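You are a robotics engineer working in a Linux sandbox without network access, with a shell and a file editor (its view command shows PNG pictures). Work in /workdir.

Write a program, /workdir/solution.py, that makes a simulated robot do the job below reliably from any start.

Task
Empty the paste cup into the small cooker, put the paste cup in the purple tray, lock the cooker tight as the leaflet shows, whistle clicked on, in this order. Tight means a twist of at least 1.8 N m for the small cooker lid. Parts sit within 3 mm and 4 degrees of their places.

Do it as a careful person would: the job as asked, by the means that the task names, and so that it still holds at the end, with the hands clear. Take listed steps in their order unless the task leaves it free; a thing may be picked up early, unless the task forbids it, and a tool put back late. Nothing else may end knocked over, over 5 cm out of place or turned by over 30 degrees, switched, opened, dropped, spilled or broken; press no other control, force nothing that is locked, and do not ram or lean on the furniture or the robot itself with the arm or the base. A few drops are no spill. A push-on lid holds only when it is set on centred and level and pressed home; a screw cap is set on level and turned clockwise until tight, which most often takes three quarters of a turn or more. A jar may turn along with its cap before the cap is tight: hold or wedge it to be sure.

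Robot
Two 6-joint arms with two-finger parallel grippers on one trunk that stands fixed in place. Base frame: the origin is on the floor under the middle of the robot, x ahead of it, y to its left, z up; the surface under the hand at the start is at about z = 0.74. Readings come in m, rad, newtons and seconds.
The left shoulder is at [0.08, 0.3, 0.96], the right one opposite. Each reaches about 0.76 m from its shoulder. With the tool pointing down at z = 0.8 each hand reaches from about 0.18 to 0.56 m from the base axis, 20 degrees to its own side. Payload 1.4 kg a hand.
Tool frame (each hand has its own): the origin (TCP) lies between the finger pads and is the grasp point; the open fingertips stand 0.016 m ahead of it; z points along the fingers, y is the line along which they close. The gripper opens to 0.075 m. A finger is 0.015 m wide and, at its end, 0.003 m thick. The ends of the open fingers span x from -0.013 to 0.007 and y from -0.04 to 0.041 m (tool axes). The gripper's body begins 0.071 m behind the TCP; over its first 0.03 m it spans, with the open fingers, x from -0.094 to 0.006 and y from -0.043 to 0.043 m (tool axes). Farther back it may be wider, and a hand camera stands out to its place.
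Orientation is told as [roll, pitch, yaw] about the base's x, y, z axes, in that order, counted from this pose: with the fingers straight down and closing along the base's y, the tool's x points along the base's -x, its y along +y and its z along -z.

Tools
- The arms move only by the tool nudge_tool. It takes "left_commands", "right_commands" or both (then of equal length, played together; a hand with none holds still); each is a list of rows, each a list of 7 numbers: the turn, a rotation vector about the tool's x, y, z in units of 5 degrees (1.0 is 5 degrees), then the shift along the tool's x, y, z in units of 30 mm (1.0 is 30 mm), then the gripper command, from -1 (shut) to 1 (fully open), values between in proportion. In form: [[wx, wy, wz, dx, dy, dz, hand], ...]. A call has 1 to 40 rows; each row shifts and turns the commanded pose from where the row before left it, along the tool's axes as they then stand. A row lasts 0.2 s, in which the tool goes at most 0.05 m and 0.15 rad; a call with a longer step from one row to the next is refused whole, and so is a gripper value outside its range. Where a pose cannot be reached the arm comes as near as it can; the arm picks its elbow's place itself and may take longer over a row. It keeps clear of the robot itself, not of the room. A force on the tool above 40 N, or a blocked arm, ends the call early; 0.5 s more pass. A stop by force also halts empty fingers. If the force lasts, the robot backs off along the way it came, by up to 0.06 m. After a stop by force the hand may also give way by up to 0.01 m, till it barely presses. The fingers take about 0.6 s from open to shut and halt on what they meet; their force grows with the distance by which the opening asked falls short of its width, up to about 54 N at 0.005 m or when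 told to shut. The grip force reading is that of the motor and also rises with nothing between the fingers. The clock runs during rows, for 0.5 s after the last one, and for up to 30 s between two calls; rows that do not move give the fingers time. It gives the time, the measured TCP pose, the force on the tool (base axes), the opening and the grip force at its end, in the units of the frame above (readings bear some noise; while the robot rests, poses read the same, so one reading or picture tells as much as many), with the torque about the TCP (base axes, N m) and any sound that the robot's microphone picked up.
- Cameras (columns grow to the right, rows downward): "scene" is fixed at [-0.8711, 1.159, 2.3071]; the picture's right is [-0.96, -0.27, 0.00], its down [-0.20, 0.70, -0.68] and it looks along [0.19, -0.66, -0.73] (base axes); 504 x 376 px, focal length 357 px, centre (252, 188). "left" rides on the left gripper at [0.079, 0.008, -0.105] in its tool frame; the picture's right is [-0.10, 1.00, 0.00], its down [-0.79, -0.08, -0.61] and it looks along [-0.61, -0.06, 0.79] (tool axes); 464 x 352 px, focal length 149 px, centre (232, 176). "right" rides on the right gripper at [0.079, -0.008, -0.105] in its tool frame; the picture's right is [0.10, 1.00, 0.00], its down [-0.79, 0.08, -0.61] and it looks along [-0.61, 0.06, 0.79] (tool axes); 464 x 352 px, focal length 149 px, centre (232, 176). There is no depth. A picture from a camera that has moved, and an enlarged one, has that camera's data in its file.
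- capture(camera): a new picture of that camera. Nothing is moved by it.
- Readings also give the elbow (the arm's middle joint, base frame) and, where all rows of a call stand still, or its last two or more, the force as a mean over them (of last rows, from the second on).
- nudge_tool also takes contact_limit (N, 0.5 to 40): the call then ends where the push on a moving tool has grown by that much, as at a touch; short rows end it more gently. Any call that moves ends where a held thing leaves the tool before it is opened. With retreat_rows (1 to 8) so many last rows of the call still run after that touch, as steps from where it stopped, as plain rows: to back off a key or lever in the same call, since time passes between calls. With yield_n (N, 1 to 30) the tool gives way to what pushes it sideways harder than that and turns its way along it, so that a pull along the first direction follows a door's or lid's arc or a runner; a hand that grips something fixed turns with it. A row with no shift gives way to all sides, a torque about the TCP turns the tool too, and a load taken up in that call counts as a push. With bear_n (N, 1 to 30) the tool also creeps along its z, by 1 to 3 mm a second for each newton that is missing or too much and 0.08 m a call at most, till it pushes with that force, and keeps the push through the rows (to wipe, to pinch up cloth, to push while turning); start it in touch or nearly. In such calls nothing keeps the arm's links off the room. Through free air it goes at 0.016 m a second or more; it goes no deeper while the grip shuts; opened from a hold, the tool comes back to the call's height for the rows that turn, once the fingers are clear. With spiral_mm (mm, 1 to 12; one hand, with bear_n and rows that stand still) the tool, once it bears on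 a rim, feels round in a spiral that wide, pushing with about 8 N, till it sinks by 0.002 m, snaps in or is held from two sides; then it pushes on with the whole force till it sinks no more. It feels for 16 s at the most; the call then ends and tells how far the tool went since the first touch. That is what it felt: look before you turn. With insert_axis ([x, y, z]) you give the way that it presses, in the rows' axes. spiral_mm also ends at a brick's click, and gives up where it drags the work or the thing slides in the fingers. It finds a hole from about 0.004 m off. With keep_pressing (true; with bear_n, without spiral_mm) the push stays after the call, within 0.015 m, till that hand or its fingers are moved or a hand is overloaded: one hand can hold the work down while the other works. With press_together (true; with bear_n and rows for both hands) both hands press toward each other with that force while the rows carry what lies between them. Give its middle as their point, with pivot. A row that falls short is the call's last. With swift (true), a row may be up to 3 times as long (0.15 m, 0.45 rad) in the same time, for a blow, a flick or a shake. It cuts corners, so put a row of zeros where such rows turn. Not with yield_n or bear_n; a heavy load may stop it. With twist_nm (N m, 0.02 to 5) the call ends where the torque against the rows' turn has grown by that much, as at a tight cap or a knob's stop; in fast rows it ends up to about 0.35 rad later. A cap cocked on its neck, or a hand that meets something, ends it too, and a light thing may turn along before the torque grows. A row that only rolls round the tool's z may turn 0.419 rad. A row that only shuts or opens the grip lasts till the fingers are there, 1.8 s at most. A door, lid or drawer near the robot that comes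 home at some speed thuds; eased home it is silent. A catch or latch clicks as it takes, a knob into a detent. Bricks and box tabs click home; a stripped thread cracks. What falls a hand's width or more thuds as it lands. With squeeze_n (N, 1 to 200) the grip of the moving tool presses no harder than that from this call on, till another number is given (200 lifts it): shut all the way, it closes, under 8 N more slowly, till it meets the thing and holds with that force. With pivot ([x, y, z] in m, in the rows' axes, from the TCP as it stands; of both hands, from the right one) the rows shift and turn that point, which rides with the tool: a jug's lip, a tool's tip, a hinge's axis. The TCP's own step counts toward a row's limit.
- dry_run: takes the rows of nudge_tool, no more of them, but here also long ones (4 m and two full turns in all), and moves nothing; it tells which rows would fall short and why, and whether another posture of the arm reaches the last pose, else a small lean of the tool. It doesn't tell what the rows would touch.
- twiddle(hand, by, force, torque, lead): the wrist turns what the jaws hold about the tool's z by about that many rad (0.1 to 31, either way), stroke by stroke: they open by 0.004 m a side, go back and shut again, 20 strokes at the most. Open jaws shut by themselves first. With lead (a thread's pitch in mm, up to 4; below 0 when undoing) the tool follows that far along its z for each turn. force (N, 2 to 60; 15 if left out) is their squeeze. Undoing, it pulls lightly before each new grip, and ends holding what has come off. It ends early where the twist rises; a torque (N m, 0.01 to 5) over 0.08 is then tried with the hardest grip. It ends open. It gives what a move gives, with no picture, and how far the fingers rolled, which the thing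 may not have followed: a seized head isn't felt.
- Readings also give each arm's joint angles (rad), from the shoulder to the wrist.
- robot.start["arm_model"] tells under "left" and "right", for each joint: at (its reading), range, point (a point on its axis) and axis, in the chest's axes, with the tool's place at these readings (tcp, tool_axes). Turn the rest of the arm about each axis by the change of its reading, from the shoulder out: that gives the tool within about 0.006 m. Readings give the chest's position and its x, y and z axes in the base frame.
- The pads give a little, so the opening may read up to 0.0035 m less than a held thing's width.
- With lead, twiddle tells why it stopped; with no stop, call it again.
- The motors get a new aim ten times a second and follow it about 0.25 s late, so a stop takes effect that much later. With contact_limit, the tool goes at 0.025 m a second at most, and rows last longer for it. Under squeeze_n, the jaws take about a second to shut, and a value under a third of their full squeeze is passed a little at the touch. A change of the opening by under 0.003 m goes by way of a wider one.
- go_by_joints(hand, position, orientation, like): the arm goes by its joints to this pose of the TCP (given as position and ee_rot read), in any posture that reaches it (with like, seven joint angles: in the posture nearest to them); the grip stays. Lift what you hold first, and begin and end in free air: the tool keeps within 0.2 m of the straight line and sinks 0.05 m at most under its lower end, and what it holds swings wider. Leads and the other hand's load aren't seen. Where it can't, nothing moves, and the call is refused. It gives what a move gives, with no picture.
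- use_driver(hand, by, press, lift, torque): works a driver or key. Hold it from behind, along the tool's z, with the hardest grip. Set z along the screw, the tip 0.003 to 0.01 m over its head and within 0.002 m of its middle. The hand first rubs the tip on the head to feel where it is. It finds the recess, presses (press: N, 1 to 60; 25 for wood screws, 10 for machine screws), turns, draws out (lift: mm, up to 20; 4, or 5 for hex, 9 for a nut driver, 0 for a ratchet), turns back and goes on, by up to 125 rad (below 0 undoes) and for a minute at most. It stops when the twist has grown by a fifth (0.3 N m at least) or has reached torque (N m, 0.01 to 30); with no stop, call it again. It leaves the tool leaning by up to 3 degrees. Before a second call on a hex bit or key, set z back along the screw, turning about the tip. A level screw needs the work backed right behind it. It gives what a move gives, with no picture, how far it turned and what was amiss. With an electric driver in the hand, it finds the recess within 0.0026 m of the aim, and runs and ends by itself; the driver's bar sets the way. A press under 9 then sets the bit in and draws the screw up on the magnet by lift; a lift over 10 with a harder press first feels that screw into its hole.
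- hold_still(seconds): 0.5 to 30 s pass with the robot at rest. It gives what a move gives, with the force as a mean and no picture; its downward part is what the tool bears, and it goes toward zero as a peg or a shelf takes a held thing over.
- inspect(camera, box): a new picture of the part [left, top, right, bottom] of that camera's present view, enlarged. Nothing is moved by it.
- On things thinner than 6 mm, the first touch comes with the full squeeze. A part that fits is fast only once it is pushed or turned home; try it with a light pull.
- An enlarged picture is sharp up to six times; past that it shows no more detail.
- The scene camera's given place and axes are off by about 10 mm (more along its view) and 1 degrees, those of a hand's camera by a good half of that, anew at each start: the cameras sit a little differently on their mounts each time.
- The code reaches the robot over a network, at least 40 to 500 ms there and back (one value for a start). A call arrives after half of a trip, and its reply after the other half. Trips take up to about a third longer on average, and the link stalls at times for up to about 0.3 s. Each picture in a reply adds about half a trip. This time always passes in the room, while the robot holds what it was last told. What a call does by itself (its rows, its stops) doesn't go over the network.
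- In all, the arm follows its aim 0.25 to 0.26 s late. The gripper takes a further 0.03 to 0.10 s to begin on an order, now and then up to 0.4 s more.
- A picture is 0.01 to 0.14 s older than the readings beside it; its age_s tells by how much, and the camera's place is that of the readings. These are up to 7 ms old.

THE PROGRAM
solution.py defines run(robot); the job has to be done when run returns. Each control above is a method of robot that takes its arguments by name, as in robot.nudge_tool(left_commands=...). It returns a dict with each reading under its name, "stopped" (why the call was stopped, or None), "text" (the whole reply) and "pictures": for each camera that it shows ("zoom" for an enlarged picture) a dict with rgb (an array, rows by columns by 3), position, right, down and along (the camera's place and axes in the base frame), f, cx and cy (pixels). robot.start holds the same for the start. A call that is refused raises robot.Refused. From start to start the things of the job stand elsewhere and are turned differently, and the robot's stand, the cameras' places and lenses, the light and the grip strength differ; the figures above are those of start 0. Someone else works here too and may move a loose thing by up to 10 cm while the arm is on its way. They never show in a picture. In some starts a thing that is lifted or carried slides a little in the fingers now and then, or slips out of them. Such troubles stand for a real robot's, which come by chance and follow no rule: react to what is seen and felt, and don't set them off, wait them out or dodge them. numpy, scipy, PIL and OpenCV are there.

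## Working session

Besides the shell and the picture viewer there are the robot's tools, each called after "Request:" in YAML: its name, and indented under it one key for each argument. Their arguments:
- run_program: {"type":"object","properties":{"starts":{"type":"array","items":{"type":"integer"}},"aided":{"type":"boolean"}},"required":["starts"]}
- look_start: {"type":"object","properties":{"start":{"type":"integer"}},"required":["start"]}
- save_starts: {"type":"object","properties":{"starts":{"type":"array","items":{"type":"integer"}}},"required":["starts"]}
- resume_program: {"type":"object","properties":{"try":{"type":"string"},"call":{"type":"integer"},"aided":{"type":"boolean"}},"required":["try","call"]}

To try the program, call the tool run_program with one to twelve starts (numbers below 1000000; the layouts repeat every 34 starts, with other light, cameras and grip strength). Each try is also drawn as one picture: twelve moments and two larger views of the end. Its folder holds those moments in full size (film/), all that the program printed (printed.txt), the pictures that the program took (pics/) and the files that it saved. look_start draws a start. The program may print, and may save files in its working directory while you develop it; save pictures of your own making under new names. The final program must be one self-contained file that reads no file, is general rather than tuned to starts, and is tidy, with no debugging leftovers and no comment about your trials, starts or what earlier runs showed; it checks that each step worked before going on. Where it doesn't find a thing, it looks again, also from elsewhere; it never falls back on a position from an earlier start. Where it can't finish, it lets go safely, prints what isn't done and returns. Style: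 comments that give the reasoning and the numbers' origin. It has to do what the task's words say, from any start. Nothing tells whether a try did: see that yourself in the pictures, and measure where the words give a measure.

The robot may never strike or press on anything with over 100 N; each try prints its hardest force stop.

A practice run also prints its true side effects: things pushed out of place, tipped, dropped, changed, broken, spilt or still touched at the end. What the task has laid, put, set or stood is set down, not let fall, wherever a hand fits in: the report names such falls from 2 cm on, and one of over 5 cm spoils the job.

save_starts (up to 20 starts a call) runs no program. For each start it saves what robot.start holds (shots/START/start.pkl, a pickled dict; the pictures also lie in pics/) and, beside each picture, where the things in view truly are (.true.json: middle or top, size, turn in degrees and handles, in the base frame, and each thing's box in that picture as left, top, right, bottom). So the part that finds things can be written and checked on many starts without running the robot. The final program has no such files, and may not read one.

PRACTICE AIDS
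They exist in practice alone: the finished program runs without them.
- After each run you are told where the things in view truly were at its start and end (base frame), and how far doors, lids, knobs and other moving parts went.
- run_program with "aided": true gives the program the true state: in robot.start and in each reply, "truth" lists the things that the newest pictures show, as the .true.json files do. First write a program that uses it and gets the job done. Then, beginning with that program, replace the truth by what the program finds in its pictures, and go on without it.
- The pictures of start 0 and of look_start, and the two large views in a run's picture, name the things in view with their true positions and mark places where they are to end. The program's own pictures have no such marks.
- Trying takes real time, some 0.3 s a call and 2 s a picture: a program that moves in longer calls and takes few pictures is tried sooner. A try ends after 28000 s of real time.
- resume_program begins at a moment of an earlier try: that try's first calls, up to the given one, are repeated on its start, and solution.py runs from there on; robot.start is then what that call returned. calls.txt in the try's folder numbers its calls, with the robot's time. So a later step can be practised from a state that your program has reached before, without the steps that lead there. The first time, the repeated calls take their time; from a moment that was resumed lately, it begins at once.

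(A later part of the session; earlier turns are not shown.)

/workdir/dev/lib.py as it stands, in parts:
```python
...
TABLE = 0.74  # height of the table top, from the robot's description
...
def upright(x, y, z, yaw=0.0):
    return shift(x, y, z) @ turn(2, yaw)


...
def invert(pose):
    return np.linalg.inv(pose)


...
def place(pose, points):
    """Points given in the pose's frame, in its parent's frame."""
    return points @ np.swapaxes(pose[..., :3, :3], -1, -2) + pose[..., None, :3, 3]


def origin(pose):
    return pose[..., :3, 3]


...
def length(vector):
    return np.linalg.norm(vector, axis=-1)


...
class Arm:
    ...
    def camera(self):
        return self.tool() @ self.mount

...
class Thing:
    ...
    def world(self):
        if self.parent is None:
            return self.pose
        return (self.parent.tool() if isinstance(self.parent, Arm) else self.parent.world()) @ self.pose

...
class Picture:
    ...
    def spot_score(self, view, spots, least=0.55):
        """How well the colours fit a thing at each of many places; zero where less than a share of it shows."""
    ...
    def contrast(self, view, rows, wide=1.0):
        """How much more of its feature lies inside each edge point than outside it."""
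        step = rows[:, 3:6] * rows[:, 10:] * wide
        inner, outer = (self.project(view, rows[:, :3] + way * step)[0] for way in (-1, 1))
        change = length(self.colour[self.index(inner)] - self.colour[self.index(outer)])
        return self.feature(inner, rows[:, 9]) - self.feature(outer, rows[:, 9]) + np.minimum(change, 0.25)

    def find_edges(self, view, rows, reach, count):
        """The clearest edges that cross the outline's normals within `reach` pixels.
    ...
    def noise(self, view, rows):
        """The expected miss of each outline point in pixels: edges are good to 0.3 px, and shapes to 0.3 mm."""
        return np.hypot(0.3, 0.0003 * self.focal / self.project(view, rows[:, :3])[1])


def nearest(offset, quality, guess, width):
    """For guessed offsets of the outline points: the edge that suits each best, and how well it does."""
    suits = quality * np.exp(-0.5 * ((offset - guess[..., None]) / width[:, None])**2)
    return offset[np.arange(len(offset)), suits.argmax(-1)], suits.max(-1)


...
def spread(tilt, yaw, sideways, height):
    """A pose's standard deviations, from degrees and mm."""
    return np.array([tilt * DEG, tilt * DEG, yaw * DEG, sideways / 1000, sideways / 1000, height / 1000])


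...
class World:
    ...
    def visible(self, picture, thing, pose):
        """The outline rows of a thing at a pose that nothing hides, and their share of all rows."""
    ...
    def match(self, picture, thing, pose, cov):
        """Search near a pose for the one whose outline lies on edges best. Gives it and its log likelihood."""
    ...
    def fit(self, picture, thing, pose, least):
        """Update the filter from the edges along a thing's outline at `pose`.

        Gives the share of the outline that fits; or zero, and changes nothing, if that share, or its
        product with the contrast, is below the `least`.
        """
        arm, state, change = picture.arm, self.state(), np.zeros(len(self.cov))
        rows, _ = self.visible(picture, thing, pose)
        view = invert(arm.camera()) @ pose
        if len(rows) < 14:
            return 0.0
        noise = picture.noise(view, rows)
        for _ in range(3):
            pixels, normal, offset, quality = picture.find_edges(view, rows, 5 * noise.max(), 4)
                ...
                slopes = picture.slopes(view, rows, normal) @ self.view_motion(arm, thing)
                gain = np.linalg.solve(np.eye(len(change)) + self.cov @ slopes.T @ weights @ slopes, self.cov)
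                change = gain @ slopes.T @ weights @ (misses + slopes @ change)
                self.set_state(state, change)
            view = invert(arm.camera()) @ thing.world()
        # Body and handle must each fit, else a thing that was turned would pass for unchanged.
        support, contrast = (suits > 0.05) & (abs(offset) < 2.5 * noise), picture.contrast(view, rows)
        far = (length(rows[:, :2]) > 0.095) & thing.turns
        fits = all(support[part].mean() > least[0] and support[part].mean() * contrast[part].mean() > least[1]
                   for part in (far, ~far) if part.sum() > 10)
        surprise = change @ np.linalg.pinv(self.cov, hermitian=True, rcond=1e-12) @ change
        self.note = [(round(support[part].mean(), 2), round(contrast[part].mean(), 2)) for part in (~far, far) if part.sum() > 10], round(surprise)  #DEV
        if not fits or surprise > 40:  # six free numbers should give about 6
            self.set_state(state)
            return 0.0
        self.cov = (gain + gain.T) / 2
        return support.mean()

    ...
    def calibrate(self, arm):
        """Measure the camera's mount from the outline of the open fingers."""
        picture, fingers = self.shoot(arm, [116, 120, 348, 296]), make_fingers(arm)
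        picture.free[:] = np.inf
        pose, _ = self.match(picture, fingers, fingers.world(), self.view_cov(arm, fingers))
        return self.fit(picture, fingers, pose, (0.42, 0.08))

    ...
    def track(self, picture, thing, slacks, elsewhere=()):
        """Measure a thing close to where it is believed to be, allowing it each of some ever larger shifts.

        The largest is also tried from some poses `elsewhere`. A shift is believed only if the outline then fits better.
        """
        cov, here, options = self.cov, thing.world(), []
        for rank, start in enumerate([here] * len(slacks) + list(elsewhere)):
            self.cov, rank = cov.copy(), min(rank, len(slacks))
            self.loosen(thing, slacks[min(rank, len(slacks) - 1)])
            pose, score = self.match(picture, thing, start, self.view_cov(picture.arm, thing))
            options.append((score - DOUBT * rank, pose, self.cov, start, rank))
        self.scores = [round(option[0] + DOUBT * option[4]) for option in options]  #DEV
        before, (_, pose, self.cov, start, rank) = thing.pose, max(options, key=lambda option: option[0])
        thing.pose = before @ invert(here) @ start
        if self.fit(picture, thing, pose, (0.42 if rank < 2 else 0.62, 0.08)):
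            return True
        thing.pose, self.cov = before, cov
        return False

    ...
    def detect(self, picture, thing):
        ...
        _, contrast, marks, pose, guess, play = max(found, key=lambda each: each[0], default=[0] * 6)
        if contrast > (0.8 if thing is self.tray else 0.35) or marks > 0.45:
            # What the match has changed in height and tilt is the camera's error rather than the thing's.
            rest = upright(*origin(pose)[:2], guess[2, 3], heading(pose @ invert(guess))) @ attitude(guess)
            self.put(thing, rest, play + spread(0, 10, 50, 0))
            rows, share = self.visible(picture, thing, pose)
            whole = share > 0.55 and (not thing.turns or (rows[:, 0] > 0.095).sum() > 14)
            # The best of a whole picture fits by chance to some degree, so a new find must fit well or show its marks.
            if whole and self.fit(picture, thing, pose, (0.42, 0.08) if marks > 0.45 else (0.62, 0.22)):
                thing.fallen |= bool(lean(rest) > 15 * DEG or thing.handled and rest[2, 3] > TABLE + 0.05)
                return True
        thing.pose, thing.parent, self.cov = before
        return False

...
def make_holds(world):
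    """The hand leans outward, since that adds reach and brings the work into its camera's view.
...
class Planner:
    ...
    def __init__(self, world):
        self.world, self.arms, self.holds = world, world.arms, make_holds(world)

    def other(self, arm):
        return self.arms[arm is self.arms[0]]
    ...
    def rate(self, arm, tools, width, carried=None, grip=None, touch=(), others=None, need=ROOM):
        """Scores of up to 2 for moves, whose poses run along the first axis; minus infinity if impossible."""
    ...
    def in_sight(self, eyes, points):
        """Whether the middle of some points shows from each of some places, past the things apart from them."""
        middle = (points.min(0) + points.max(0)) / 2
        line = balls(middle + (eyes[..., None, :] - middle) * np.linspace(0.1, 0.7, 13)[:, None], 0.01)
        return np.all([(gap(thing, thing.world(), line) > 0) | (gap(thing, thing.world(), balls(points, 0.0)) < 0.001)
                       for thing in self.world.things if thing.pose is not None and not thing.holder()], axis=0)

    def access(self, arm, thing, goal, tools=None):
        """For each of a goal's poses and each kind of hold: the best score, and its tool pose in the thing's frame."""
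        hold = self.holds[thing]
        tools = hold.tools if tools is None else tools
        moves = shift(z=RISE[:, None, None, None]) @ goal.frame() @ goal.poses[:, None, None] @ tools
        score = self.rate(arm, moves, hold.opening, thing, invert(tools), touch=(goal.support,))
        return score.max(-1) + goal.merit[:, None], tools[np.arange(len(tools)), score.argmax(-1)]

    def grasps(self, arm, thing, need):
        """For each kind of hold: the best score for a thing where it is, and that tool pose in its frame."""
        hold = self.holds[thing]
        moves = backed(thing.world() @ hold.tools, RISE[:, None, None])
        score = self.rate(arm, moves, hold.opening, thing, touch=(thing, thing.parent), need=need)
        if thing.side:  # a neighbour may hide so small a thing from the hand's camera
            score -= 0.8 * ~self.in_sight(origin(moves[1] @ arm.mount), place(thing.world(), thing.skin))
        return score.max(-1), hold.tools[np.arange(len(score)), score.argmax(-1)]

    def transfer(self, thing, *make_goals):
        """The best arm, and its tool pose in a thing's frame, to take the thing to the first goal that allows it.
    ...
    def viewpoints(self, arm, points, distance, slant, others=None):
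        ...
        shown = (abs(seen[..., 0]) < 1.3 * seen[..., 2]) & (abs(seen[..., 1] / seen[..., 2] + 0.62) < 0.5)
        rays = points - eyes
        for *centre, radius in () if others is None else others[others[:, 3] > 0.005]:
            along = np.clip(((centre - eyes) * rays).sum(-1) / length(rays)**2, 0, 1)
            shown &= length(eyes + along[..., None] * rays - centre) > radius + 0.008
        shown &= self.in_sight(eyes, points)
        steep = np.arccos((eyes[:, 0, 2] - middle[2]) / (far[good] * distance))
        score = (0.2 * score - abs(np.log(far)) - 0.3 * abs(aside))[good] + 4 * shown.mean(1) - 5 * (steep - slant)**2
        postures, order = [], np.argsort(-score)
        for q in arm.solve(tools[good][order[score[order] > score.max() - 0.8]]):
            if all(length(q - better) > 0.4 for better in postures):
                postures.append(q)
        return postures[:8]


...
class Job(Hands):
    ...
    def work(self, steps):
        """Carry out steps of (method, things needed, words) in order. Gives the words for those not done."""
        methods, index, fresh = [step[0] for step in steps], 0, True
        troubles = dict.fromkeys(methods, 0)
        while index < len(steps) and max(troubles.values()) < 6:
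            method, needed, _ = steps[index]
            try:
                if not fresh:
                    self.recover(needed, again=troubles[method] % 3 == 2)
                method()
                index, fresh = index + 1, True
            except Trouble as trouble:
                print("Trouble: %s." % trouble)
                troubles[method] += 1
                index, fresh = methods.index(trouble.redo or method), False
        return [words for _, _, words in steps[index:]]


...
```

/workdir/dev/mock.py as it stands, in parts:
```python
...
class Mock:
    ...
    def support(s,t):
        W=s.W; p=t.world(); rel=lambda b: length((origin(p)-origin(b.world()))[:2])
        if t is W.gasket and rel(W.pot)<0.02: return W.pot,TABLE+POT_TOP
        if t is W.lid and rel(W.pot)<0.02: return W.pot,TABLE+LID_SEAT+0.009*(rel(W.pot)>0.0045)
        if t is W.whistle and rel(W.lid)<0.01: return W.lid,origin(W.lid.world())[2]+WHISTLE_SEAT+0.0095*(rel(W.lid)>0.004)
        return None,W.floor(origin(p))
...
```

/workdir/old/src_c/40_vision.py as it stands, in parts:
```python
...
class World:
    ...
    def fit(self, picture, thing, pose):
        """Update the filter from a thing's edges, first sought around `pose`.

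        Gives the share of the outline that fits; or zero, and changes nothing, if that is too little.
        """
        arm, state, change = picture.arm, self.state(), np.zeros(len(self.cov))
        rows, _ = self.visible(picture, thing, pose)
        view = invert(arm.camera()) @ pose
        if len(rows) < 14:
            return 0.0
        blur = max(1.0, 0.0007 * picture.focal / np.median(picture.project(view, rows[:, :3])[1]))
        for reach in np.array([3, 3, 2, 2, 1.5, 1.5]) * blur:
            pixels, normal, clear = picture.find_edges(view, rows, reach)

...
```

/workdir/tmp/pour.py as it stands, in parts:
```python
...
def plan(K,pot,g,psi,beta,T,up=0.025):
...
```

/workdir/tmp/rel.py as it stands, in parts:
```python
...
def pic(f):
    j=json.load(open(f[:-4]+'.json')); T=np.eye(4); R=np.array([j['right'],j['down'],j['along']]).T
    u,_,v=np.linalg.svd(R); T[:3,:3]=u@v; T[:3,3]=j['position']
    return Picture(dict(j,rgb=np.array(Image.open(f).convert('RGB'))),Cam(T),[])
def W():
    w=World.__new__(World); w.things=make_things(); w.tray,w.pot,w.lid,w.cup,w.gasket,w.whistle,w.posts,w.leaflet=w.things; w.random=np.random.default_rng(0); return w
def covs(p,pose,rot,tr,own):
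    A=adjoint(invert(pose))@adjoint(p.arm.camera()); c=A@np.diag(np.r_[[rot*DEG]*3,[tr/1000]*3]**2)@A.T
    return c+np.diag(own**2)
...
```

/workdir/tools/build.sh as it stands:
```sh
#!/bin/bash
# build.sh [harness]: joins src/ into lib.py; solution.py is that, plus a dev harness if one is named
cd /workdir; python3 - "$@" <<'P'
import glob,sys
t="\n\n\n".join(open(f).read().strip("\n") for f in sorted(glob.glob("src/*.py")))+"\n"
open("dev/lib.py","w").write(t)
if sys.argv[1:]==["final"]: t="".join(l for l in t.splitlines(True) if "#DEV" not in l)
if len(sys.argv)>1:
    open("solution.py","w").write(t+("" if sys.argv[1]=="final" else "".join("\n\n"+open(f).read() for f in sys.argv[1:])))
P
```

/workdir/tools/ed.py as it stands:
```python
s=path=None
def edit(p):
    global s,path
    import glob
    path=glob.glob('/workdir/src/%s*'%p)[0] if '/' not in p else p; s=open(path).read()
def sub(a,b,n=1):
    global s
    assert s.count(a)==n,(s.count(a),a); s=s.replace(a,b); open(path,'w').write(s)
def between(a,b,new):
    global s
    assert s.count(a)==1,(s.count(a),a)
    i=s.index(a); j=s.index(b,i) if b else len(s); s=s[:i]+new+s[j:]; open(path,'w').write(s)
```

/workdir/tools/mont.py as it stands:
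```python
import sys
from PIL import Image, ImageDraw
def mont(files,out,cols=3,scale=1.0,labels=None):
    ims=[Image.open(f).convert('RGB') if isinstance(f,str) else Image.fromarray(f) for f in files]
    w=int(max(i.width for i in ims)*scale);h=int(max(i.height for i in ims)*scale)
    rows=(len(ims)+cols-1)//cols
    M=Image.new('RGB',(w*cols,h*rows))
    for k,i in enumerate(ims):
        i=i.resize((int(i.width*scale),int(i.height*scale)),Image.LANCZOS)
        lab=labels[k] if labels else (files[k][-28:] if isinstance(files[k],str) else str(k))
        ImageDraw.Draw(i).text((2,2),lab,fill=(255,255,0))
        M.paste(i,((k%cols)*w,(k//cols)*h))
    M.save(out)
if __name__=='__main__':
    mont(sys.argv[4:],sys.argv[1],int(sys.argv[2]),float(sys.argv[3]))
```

View /workdir/tmp/m.png

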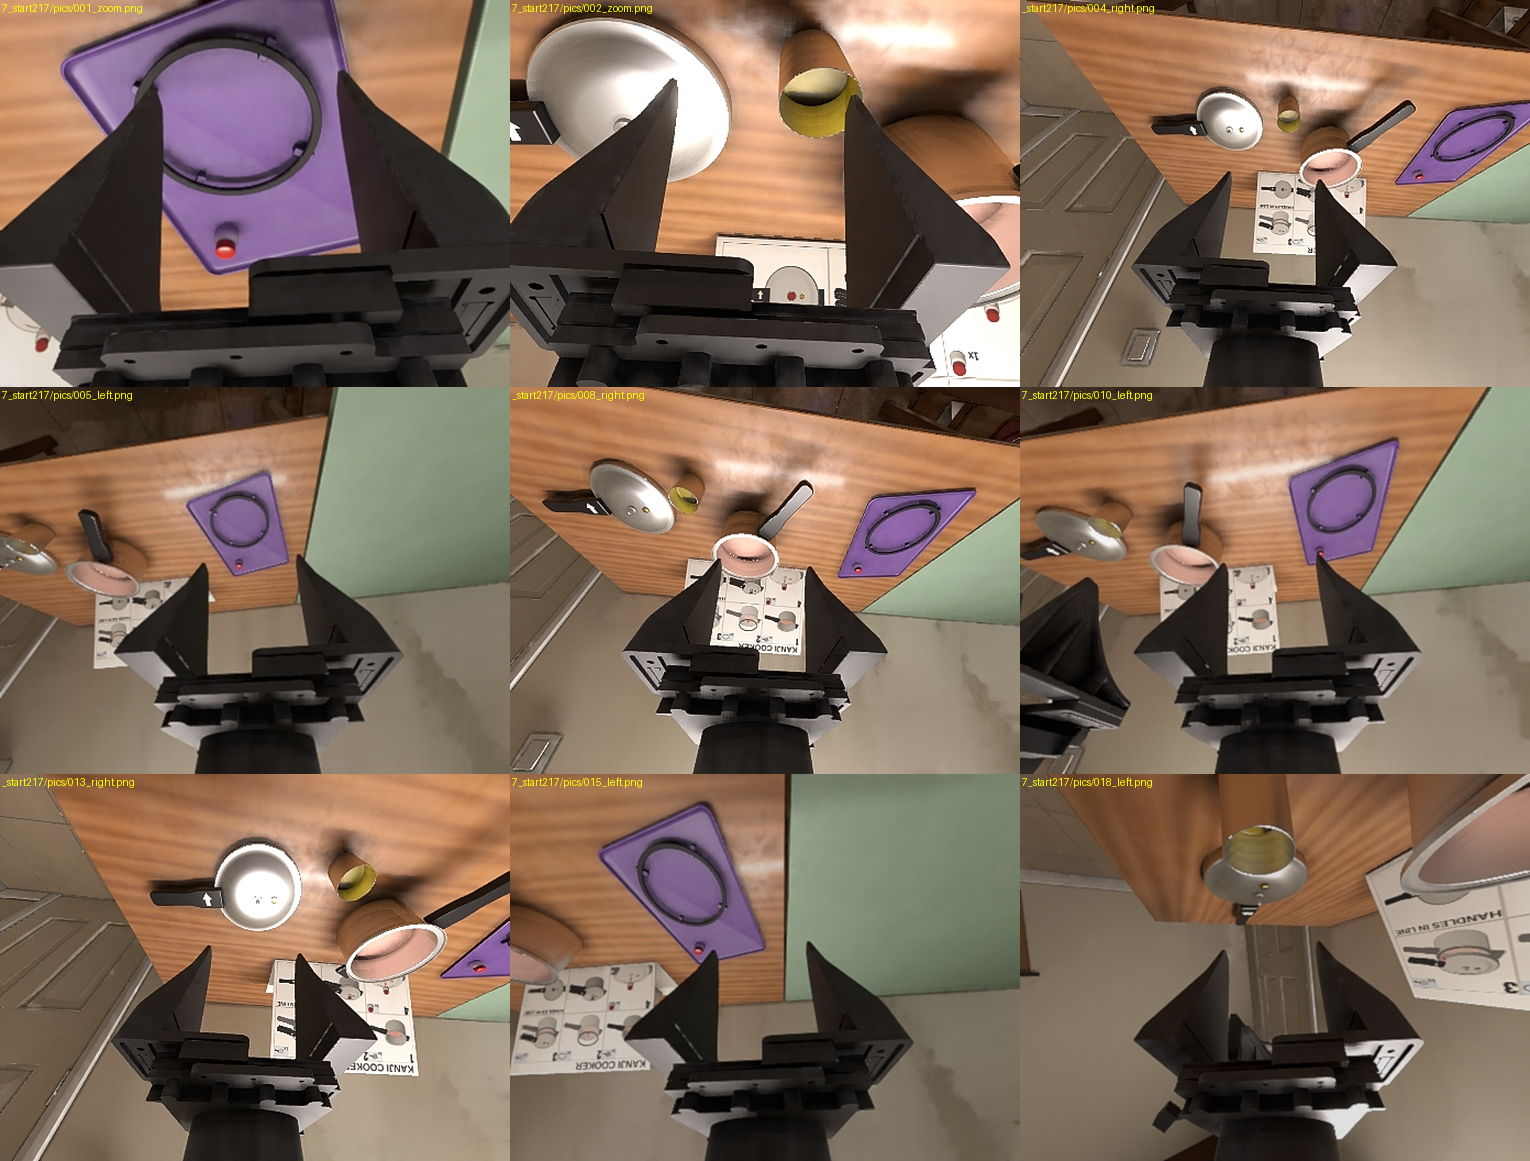

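```bash
cd /workdir && cat > tmp/t12.py <<'EOF'
import sys; sys.path[:0]=['/workdir/tmp']
from rel import *
for n in '018 026 036 043'.split():
    p=pic('/workdir/runs/047_start217/pics/%s_left.png'%n); w=W(); t=w.cup; t.pose=c=upright(.437,-.265,TABLE,0)
    for rot,tr in ((3,8),(1,3),(.5,2)):
        best=max((w.match(p,t,c,covs(p,c,rot,tr,spread(0,0,1,0))) for _ in range(4)),key=lambda x:x[1]); p.arm.T=c@invert(best[0])@p.arm.T
    rows,share=w.visible(p,t,c); view=invert(p.arm.T)@c; noise=p.noise(view,rows)
    _,_,off,q=p.find_edges(view,rows,5*noise.max(),4); off,s=nearest(off,q,0*noise,2*noise); sup=(s>.05)&(abs(off)<2.5*noise)
    print(n,'score %.0f share %.2f support %.2f contrast %.2f spots %.2f'%(best[1],share,sup.mean(),p.contrast(view,rows).mean(),p.spot_score(view,t.spots)))
EOF
OMP_NUM_THREADS=1 python3 tmp/t12.py; grep -h "MISS" runs/04[134]_*/say.txt | grep '/' | awk '{$1="";$2="";print}' | sed 's/at([^)]*)//' | head -70 | cut -c1-110;  A=runs/047_start225/pics; ls $A | grep png | sed 's/.png//' | tr '\n' ' '; awk '{printf "%s", substr($4,1,1)}' runs/047_start225/calls.txt
```

```text
018 score 9 share 0.61 support 0.31 contrast -0.08 spots -0.13
026 score 11 share 0.50 support 0.41 contrast -0.08 spots -0.20
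036 score 11 share 0.36 support 0.43 contrast -0.19 spots -0.00
043 score 9 share 0.61 support 0.36 contrast -0.06 spots -0.09
  MISS r cup s1.0  l0.2 err(2.5,3.5,0.2) 0.74/0.06 !1
  MISS r whistle s0.9  l0.2 err(2.1,2.7,-0.0) 0.47/0.13 !1
  MISS r whistle s0.9  l0.0 0.45/0.06 !3
  MISS l lid s0.5 y172.0 l0.2 err(1.4,1.8,-0.0)y1.0 0.17/0.33 0.77/0.66 !1
  MISS l lid s0.7 y172.0 l0.2 err(1.7,2.0,0.0)y1.0 0.22/0.24 0.70/0.39 !1
  MISS l whistle s0.9  l0.1 err(82.2,-24.4,-0.0) 0.09/0.08 !1
  MISS r whistle s0.9  l0.1 err(82.1,-24.4,-0.0) 0.00/0.01 !0
  MISS r lid s0.5 y3.2 l0.1 err(21.9,79.1,-0.1)y9.2 0.11/0.16 0.12/0.03 !1
  MISS r gasket s1.0  l0.3 err(3.4,0.2,-2.1) 0.32/0.28 !2
  MISS l lid s0.4 y-177.8 l0.1 err(3.6,1.1,-0.3)y0.2 0.07/-0.17 0.77/0.34 !4
  MISS l pot s0.3 y149.6 l0.3 err(3.0,2.8,1.7)y-0.4 0.36/0.46 0.95/0.88 !8
  MISS l lid s0.4 y137.3 l0.3 err(3.7,0.8,1.2)y0.3 0.95/0.44 0.85/0.06 !1
  MISS r lid s0.7 y-175.4 l0.2 err(-80.3,32.0,-0.0)y-2.4 0.63/0.32 0.60/0.70 !0
  MISS l lid s0.5 y143.2 l0.1 err(0.4,2.1,1.2)y0.2 0.85/0.38 0.92/0.03 !3
  MISS l lid s0.4 y-179.6 l0.0 err(1.8,0.7,-0.2)y0.4 0.31/0.04 0.55/0.38 !2
  MISS r tray s0.5 y68.4 l0.2 err(1.9,2.2,0.2)y0.4 0.33/0.12 !2
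  MISS r gasket s0.3  l0.3 err(2.2,1.3,1.0) 0.45/0.16 !1
  MISS l lid s0.5 y145.2 l0.2 err(2.3,1.6,0.9)y0.2 0.92/0.50 0.91/0.01 !5
  MISS r tray s0.4 y94.8 l0.2 err(-0.4,1.6,0.0)y-0.2 0.40/0.11 !2
  MISS r whistle s0.9  l0.0 0.36/0.09 !0
  MISS l cup s0.5  l0.0 err(-0.2,-3.1,-0.0) 0.68/0.09 !2
  MISS r gasket s0.4  l0.3 err(1.0,-0.8,-0.2) 0.25/0.08 !2
  MISS l lid s0.5 y173.4 l0.1 err(1.4,-0.9,0.1)y0.4 0.10/0.03 0.57/0.36 !1
  MISS l pot s0.3 y150.3 l0.2 err(1.1,-0.2,-0.2)y0.3 0.39/0.29 0.98/0.96 !0
  MISS r tray s0.7 y174.8 l0.0 err(4.0,-2.7,-0.0)y-0.2 0.52/0.13 !3
  MISS r gasket s0.8  l0.1 err(4.2,-3.0,-1.0) 0.17/0.03 !0
  MISS r whistle s0.9  l0.1 err(2.5,-1.0,-0.0) 0.35/0.16 !2
  MISS r lid s0.8 y145.8 l16.2 tilt49 mid(58.5,98.0,50.4) 0.36/0.21 0.71/0.81 !6
  MISS r cup s0.5  l0.5 err(12.0,9.8,-1.2) 0.43/0.18 !2
  MISS r lid s0.3 y145.8 l16.2 tilt49 mid(58.4,97.9,50.5) 0.37/0.28 !0
  MISS r cup s0.4  l0.5 err(12.1,9.8,-1.2) 0.30/0.13 !7
  MISS r lid s0.9 y145.8 l16.3 tilt49 mid(58.3,97.7,50.7) 0.39/0.34 0.62/0.54 !1
  MISS r lid s0.6 y145.8 l16.3 tilt49 mid(58.5,98.1,50.6) 0.38/0.16 0.74/0.89 !2
  MISS r pot s0.3 y150.2 l0.2 err(2.1,1.3,-0.1)y0.2 0.35/0.39 1.00/0.84 !1
  MISS l lid s0.5 y168.6 l25.2 tilt49 mid(-9.1,-2.5,25.1) 0.40/0.16 !0
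  MISS r lid s0.8 y167.9 l49.2 tilt49 mid(0.7,0.1,0.1) 0.57/0.17 0.82/0.70 !2
  MISS r lid s0.9 y168.1 l49.2 tilt49 mid(0.9,0.1,1.1) 0.60/0.18 0.66/0.12 !1
  MISS r lid s0.9 y168.1 l49.2 tilt49 mid(0.0,0.2,1.1) 0.62/0.17 0.62/0.12 !1
  MISS r pot s0.8 y153.5 l0.1 err(24.2,7.8,0.1)y3.5 0.35/0.11 0.52/0.18 !2
  MISS r cup s0.9  l0.1 err(32.8,-4.4,-0.1) 0.61/0.59 !0
  MISS r whistle s0.5  l0.1 err(1.5,5.4,-0.0) 0.58/0.09 !0
  MISS l lid s0.8 y-179.0 l0.1 err(6.5,-24.7,0.0)y1.0 0.35/0.26 0.46/0.08 !4
  MISS l lid s0.5 y-179.7 l0.1 err(5.9,-19.5,0.0)y0.3 0.35/0.25 !1
  MISS r pot s0.3 y150.6 l0.6 err(8.6,1.0,0.5)y0.6 0.49/0.16 !5
  MISS r pot s0.9 y150.6 l0.6 err(6.8,-0.5,0.2)y0.6 0.41/0.30 0.76/1.01 !6
  MISS r pot s0.8 y150.6 l0.5 err(6.3,-0.2,0.0)y0.6 0.37/0.24 1.00/0.93 !2
  MISS r gasket s1.0  l0.6 err(4.3,0.4,-0.2) 0.55/0.38 !0
  MISS r gasket s0.8  l0.6 err(4.1,0.5,-0.2) 0.38/0.31 !3
  MISS r pot s0.3 y150.8 l0.7 err(4.8,-0.0,-0.1)y0.8 0.21/0.18 0.96/1.19 !15
  MISS r pot s0.8 y150.6 l0.8 err(4.5,-0.5,-0.7)y0.6 0.22/0.28 0.45/0.51 !0
  MISS r gasket s1.0  l0.9 err(1.2,0.5,-1.1) 0.39/0.14 !1
  MISS r pot s0.7 y150.6 l0.8 err(4.3,-0.4,-0.7)y0.6 0.38/0.22 0.95/0.77 !4
  MISS r gasket s1.0  l0.8 err(1.0,0.4,-1.1) 0.53/0.36 !1
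  MISS r pot s0.6 y150.6 l0.8 err(4.2,-0.5,-0.8)y0.6 0.39/0.26 0.90/0.68 !1
  MISS r gasket s1.0  l0.8 err(0.9,-0.0,-1.1) 0.37/0.22 !0
  MISS r gasket s0.8  l0.7 err(1.2,0.2,-1.1) 0.26/0.24 !3
  MISS r pot s0.5 y150.3 l0.6 err(5.0,-0.2,-0.9)y0.3 0.25/0.07 1.00/1.09 !3
  MISS r pot s0.4 y150.4 l0.6 err(5.0,-0.2,-0.9)y0.4 0.39/0.27 0.89/1.18 !5
  MISS r whistle s0.9  l0.2 err(2.0,1.1,-0.2) 0.25/0.15 !2
  MISS l pot s0.3 y149.9 l0.2 err(2.3,1.5,0.1)y-0.1 0.41/0.45 1.00/0.92 !1
  MISS l lid s0.7 y73.4 l0.1 err(-0.9,-2.4,0.0)y0.4 0.51/0.16 0.30/0.04 !0
  MISS r gasket s0.7  l0.8 err(-1.2,-2.0,2.6) 0.35/0.19 !1
  MISS r gasket s0.9  l1.2 err(-2.8,0.8,2.4) 0.41/0.18 !2
  MISS r whistle s0.2  l0.5 tilt18 mid(2.7,-6.7,-6.1) 0.36/0.19 !0
  MISS r whistle s0.3  l1.5 tilt20 mid(6.1,-8.4,-4.2) 0.39/0.17 !1
  MISS r whistle s0.3  l1.8 tilt20 mid(7.1,-7.5,-4.3) 0.28/0.15 !0
  MISS r whistle s0.3  l1.6 tilt20 mid(7.1,-8.2,-3.9) 0.29/0.18 !2
  MISS r whistle s0.3  l1.6 tilt20 mid(6.1,-8.6,-4.5) 0.41/0.15 !0
  MISS r whistle s0.3  l1.6 tilt20 mid(6.6,-8.2,-2.8) 0.40/0.17 !0
  MISS r whistle s0.5  l13.0 tilt5 mid(0.2,-11.8,-4.3) 0.43/0.14 !2
000_left 000_right 000_scene 001_zoom 002_zoom 004_right 005_left 008_left 010_zoom 015_zoom 021_zoom 022_right 033_zoom 037_right 038_zoom 039_zoom 052_right 055_left 056_zoom 058_left 061_zoom 067_zoom 070_right 071_zoom 073_zoom 081_left 082_zoom 083_zoom 086_left 088_zoom 095_zoom 101_right 102_zoom 108_zoom 109_zoom 114_zoom 116_right 119_zoom 128_left 129_zoom 131_zoom 133_zoom 135_zoom 140_zoom 181_left 183_left 185_zoom 195_right 197_left 199_left 200_zoom 202_left 205_left 207_zoom 214_zoom 218_right 219_zoom 224_zoom 225_zoom 227_zoom 228_zoom 239_left 242_left 243_zoom iinccncninnninnnicnnnnnninnciinnnnnnnnncncincninnnninnciinnnnnnciincninnnnninnncinnnnniinnnincninnnnnncininininnninnnnnnndndndndndndndndndndndndndnnnnncncninnnnnnncncncincncninnnnnninncinnnniiniinnnnnnnnncncin
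```

```bash
cd /workdir && A=runs/047_start225/pics; python3 tools/mont.py tmp/m.png 4 0.85 $A/037_right.png $A/039_zoom.png $A/052_right.png $A/055_left.png $A/181_left.png $A/183_left.png $A/185_zoom.png $A/197_left.png $A/199_left.png $A/205_left.png $A/207_zoom.png $A/214_zoom.png; sed -n '27,42p;152,164p' runs/047_start225/calls.txt | tr '\n' ';'
```

```text
27 68.5 s nudge_tool;28 68.5 s capture;29 68.9 s inspect;30 69.1 s inspect;31 71.4 s nudge_tool;32 73.4 s nudge_tool;33 75.0 s nudge_tool;34 76.5 s nudge_tool;35 78.5 s nudge_tool;36 80.9 s nudge_tool;37 84.1 s nudge_tool;38 89.1 s nudge_tool;39 91.3 s nudge_tool;40 91.4 s capture;41 94.9 s nudge_tool;42 95.0 s capture;152 252.0 s capture;153 255.7 s nudge_tool;154 255.7 s capture;155 259.0 s nudge_tool;156 259.1 s inspect;157 261.4 s nudge_tool;158 264.0 s nudge_tool;159 267.2 s nudge_tool;160 268.6 s nudge_tool;161 273.4 s nudge_tool;162 274.8 s nudge_tool;163 277.0 s nudge_tool;164 277.1 s capture;
```

View /workdir/tmp/m.png

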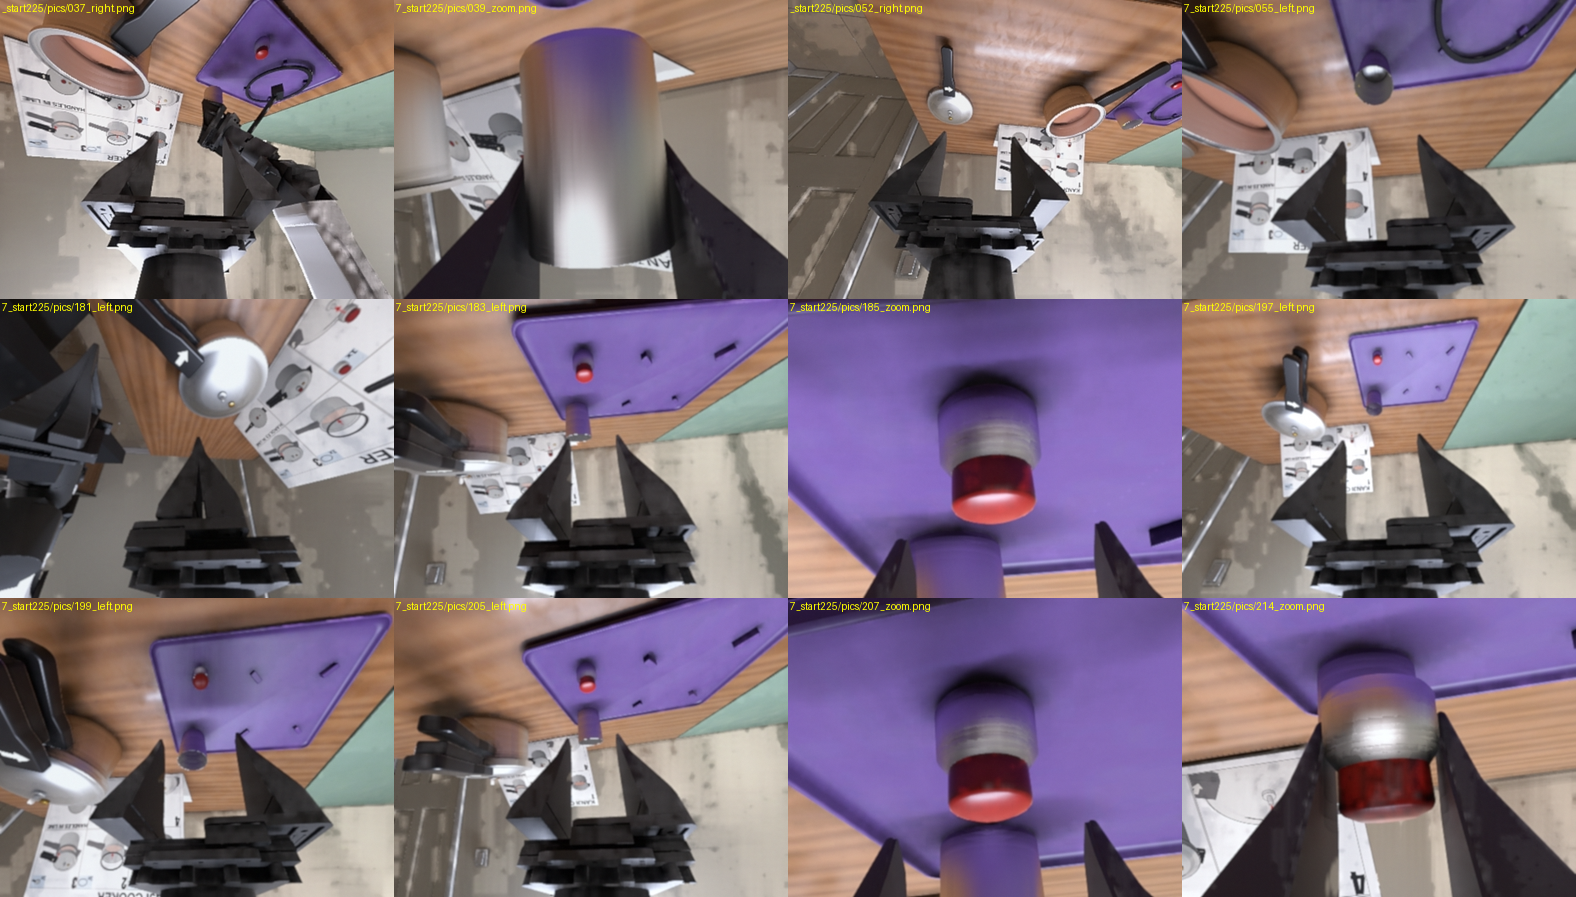

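```bash
cd /workdir && PYTHONPATH=tools python3 - <<'EOF'
from ed import *
edit('40')
sub('''        Gives the share of the outline that fits; or zero, and changes nothing, if that share, or its
        product with the contrast, is below the `least`.
''','''        Gives the share of the outline that fits; or zero, and changes nothing, if that is too little.
        `least` holds the least share, its least product with the contrast, and the share that needs no contrast.
''')
sub('''        fits = all(support[part].mean() > least[0] and support[part].mean() * contrast[part].mean() > least[1]
                   for part in (far, ~far) if part.sum() > 10)
''','''        parts = [(support[part].mean(), contrast[part].mean()) for part in (far, ~far) if part.sum() > 10]
        fits = all(share > least[0] and share * clear > least[1] or share > least[2] for share, clear in parts)
''')
sub('''        if self.fit(picture, thing, pose, (0.42 if rank < 2 else 0.62, 0.08)):
''','''        # Steel before steel has no contrast, but by chance hardly half of an outline lies on edges.
        if self.fit(picture, thing, pose, (0.42, 0.08, 0.66) if rank < 2 else (0.62, 0.08, 1)):
''')
sub("self.fit(picture, fingers, pose, (0.42, 0.08))","self.fit(picture, fingers, pose, (0.42, 0.08, 1))")
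sub("(0.42, 0.08) if marks > 0.45 else (0.62, 0.22))","(0.42, 0.08, 1) if marks > 0.45 else (0.62, 0.22, 1))")
edit('50')
sub('''        self.world, self.arms, self.holds = world, world.arms, make_holds(world)
''','''        self.world, self.arms, self.holds = world, world.arms, make_holds(world)
        self.poor_views = []  # where the cameras were when the present step failed repeatedly
''')
sub('''    def access(self, arm, thing, goal, tools=None):
''','''    def failures(self, eyes):
        """How many of the poor views lie within 5 cm of the vertical through each of some places."""
        return sum(length((eyes - eye)[..., :2]) < 0.05 for eye in self.poor_views)

    def access(self, arm, thing, goal, tools=None):
''')
sub('''        score = self.rate(arm, moves, hold.opening, thing, touch=(thing, thing.parent), need=need)
        if thing.side:  # a neighbour may hide so small a thing from the hand's camera
            score -= 0.8 * ~self.in_sight(origin(moves[1] @ arm.mount), place(thing.world(), thing.skin))
''','''        score = self.rate(arm, moves, hold.opening, thing, touch=(thing, thing.parent), need=need)
        eyes = origin(moves[1] @ arm.mount)
        score -= 0.5 * self.failures(eyes)
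        if thing.side:  # a neighbour may hide so small a thing from the hand's camera
            score -= 0.8 * ~self.in_sight(eyes, place(thing.world(), thing.skin))
''')
sub('''        postures, order = [], np.argsort(-score)
''','''        score -= 0.5 * self.failures(eyes[:, 0])
        postures, order = [], np.argsort(-score)
''')
edit('70')
sub('''                index, fresh = index + 1, True
''','''                index, fresh, self.plan.poor_views = index + 1, True, []
''')
sub('''                troubles[method] += 1
''','''                troubles[method] += 1
                if troubles[method] > 1:
                    self.plan.poor_views += [origin(arm.camera()) for arm in self.arms]
''')
EOF
tools/build.sh; awk 'length>120 && !/#DEV/' src/*.py; grep -n "\.fit(" src/*.py | cut -c1-160; ls dev tmp/*.py; cat dev/lay.py | cut -c1-200
```

```text
src/40_vision.py:314:        return self.fit(picture, fingers, pose, (0.42, 0.08, 1))
src/40_vision.py:342:        if self.fit(picture, thing, pose, (0.42, 0.08, 0.66) if rank < 2 else (0.62, 0.08, 1)):
src/40_vision.py:480:            if whole and self.fit(picture, thing, pose, (0.42, 0.08, 1) if marks > 0.45 else (0.62, 0.22, 1)):
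tmp/a.py
tmp/ba1.py
tmp/ba2.py
tmp/e.py
tmp/e1.py
tmp/e10.py
tmp/e1b.py
tmp/e2.py
tmp/e3.py
tmp/e4.py
tmp/e5.py
tmp/e6.py
tmp/e7.py
tmp/e8.py
tmp/e9.py
tmp/f.py
tmp/f1.py
tmp/f2.py
tmp/f3.py
tmp/f4.py
tmp/f5.py
tmp/fing.py
tmp/g1.py
tmp/g2.py
tmp/g3.py
tmp/g4.py
tmp/ov.py
tmp/p1.py
tmp/p2.py
tmp/p3.py
tmp/pour.py
tmp/rel.py
tmp/rel2.py
tmp/shape.py
tmp/shape2.py
tmp/sq.py
tmp/t1.py
tmp/t10.py
tmp/t11.py
tmp/t12.py
tmp/t2.py
tmp/t3.py
tmp/t4.py
tmp/t5.py
tmp/t6.py
tmp/t7.py
tmp/t8.py
tmp/t9.py

dev:
__pycache__
arm0.py
ba.py
bench.py
dv.py
h_collect.py
h_fric.py
h_kin.py
h_probe.py
h_shape.py
h_trace.py
kin.py
lay.py
lib.py
mock.py
rec.py
replay.py
rig.py
summary.py
t_angle.py
t_fell.py
t_gasket.py
t_guard.py
t_leaf.py
t_lying.py
t_lying2.py
t_moved.py
t_multi.py
t_multi2.py
t_multi3.py
t_plan_lying.py
t_route.py
vis.py
x.py
x_drop.py
x_guard.py
x_guard2.py
x_sq.py
"true layouts as World objects"
import json
from dv import *
def layout(s):
    T={}
    for c in ('scene','left','right'):
        for o in json.load(open(f'/workdir/shots/{s}/pics/000_{c}.true.json'))['things']: T[o['name']]=o
    F=Fake(pickle.load(open(f'/workdir/shots/{s}/start.pkl','rb'))); M=Motors(F); W=World(M)
    for t in W.things: t.pose=true_pose(T,t.name)
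    if W.leaflet.pose is None:
        c=T['small cooker']['centre']; W.leaflet.pose=upright(c[0]+0.28-0.0965,c[1]-0.03,.74,0)
    if W.whistle.pose is None: W.whistle.pose=W.tray.pose@shift(-.06,-.08,.004)
    W.posts.pose=upright(*origin(W.gasket.pose)[:2],TABLE,heading(W.tray.pose)+45*DEG)
    x=W.leaflet.pose[0,3]; W.area=((x-.33,W.lid.pose[1,3]-.03),(x-.05,W.tray.pose[1,3]))
    return M,W,Planner(W)
```

```bash
cd /workdir && diff -r src old/src_m; ls old; cat tmp/t10.py; cat tools/build.sh
```

```text
diff -r src/40_vision.py old/src_m/40_vision.py
262,263c262,263
<         Gives the share of the outline that fits; or zero, and changes nothing, if that is too little.
<         `least` holds the least share, its least product with the contrast, and the share that needs no contrast.
---
>         Gives the share of the outline that fits; or zero, and changes nothing, if that share, or its
>         product with the contrast, is below the `least`.
290,291c290,291
<         parts = [(support[part].mean(), contrast[part].mean()) for part in (far, ~far) if part.sum() > 10]
<         fits = all(share > least[0] and share * clear > least[1] or share > least[2] for share, clear in parts)
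---
>         fits = all(support[part].mean() > least[0] and support[part].mean() * contrast[part].mean() > least[1]
>                    for part in (far, ~far) if part.sum() > 10)
314c314
<         return self.fit(picture, fingers, pose, (0.42, 0.08, 1))
---
>         return self.fit(picture, fingers, pose, (0.42, 0.08))
341,342c341
<         # Steel before steel has no contrast, but by chance hardly half of an outline lies on edges.
<         if self.fit(picture, thing, pose, (0.42, 0.08, 0.66) if rank < 2 else (0.62, 0.08, 1)):
---
>         if self.fit(picture, thing, pose, (0.42 if rank < 2 else 0.62, 0.08)):
480c479
<             if whole and self.fit(picture, thing, pose, (0.42, 0.08, 1) if marks > 0.45 else (0.62, 0.22, 1)):
---
>             if whole and self.fit(picture, thing, pose, (0.42, 0.08) if marks > 0.45 else (0.62, 0.22)):
diff -r src/50_plan.py old/src_m/50_plan.py
89d88
<         self.poor_views = []  # where the cameras were when the present step failed repeatedly
144,147d142
<     def failures(self, eyes):
<         """How many of the poor views lie within 5 cm of the vertical through each of some places."""
<         return sum(length((eyes - eye)[..., :2]) < 0.05 for eye in self.poor_views)
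< 
161,162d155
<         eyes = origin(moves[1] @ arm.mount)
<         score -= 0.5 * self.failures(eyes)
164c157
<             score -= 0.8 * ~self.in_sight(eyes, place(thing.world(), thing.skin))
---
>             score -= 0.8 * ~self.in_sight(origin(moves[1] @ arm.mount), place(thing.world(), thing.skin))
388d380
<         score -= 0.5 * self.failures(eyes[:, 0])
diff -r src/70_job.py old/src_m/70_job.py
319c319
<                 index, fresh, self.plan.poor_views = index + 1, True, []
---
>                 index, fresh = index + 1, True
323,324d322
<                 if troubles[method] > 1:
<                     self.plan.poor_views += [origin(arm.camera()) for arm in self.arms]
src_a
src_b
src_c
src_d
src_e
src_f
src_g
src_h
src_i
src_j
src_k
src_l
src_m
import sys; sys.path[:0]=['/workdir/dev']
import mock
from mock import *
def go(n,setup):
    mock.MOCK=M=Mock(n,False); setup(M); out=io.StringIO()
    try:
        with contextlib.redirect_stdout(out): lib.run(M)
    except Exception: print(traceback.format_exc()[-900:])
    print(n,'t%.0f c%d'%(M.time(),M.n),' '.join(dict.fromkeys(M.notes)),{k:round(v*1e3) for k,v in M.worst.items()} or '','|',out.getvalue().replace('\n',' '),flush=True)
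def cock(M):
    left=[1]
    World.unlevelled=lambda W,p,t: t.world()@turn(1,5*DEG*(left.pop() if left else 0))
def near(dist,ang=None):
    def setup(M):
        World.unlevelled=lambda W,p,t:t.world()
        def disturb(a):
            v,W=M.T['whistle'],M.W
            if M.done or W.lid.parent is not W.pot or a.width<.01 or length(origin(a.tool())-origin(v.world()))>0.09: return
            for _ in range(2000):
                b=M.rng.uniform(0,7) if ang is None else ang*DEG
                p=upright(*(origin(W.cup.world())[:2]+dist*np.array([np.cos(b),np.sin(b)])),v.pose[2,3],0)
                if gap(W.tray,W.tray.world(),balls(place(p,v.skin),0.))>.003 and W.in_tray(origin(p)) and M.P.room_at(v,p[None])[0]>.002: v.pose=p; M.notes.append('moved %d'%(b/DEG)); break
            M.done=True
        M.done=False; M.disturb=disturb
    return setup

def doubt(M):
    left=[1]; f=Job.seated
    def g(J,t,s,h,play,*a):
        if play==0.004 and left: left.pop(); return False
        return f(J,t,s,h,play,*a)
    Job.seated=g
if sys.argv[1]=='c':
    go(7,doubt); go(14,doubt)
    for n in (10,12,16,18): go(n,lambda M:0)
else:
    for n in (11,13,15,17,19,20,21): go(n,lambda M:0)
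#!/bin/bash
# build.sh [harness]: joins src/ into lib.py; solution.py is that, plus a dev harness if one is named
cd /workdir; python3 - "$@" <<'P'
import glob,sys
t="\n\n\n".join(open(f).read().strip("\n") for f in sorted(glob.glob("src/*.py")))+"\n"
open("dev/lib.py","w").write(t)
if sys.argv[1:]==["final"]: t="".join(l for l in t.splitlines(True) if "#DEV" not in l)
if len(sys.argv)>1:
    open("solution.py","w").write(t+("" if sys.argv[1]=="final" else "".join("\n\n"+open(f).read() for f in sys.argv[1:])))
P
```

```bash
cd /workdir && tools/build.sh; OMP_NUM_THREADS=1 timeout 300 python3 dev/mock.py 13 0 2>&1 | tail -30
```

```text
13 t423 c168 p58 C32 g0.5 L76 l2.4/26.6 W129 w1.9  | The lid is locked; the twist read 2.7 N m. The whistle has clicked on. OK 
0 t344 c138 p48 C32 g0.7 l3.1/26.2 w2.3  | The lid is locked; the twist read 2.7 N m. The whistle has clicked on. OK 
```

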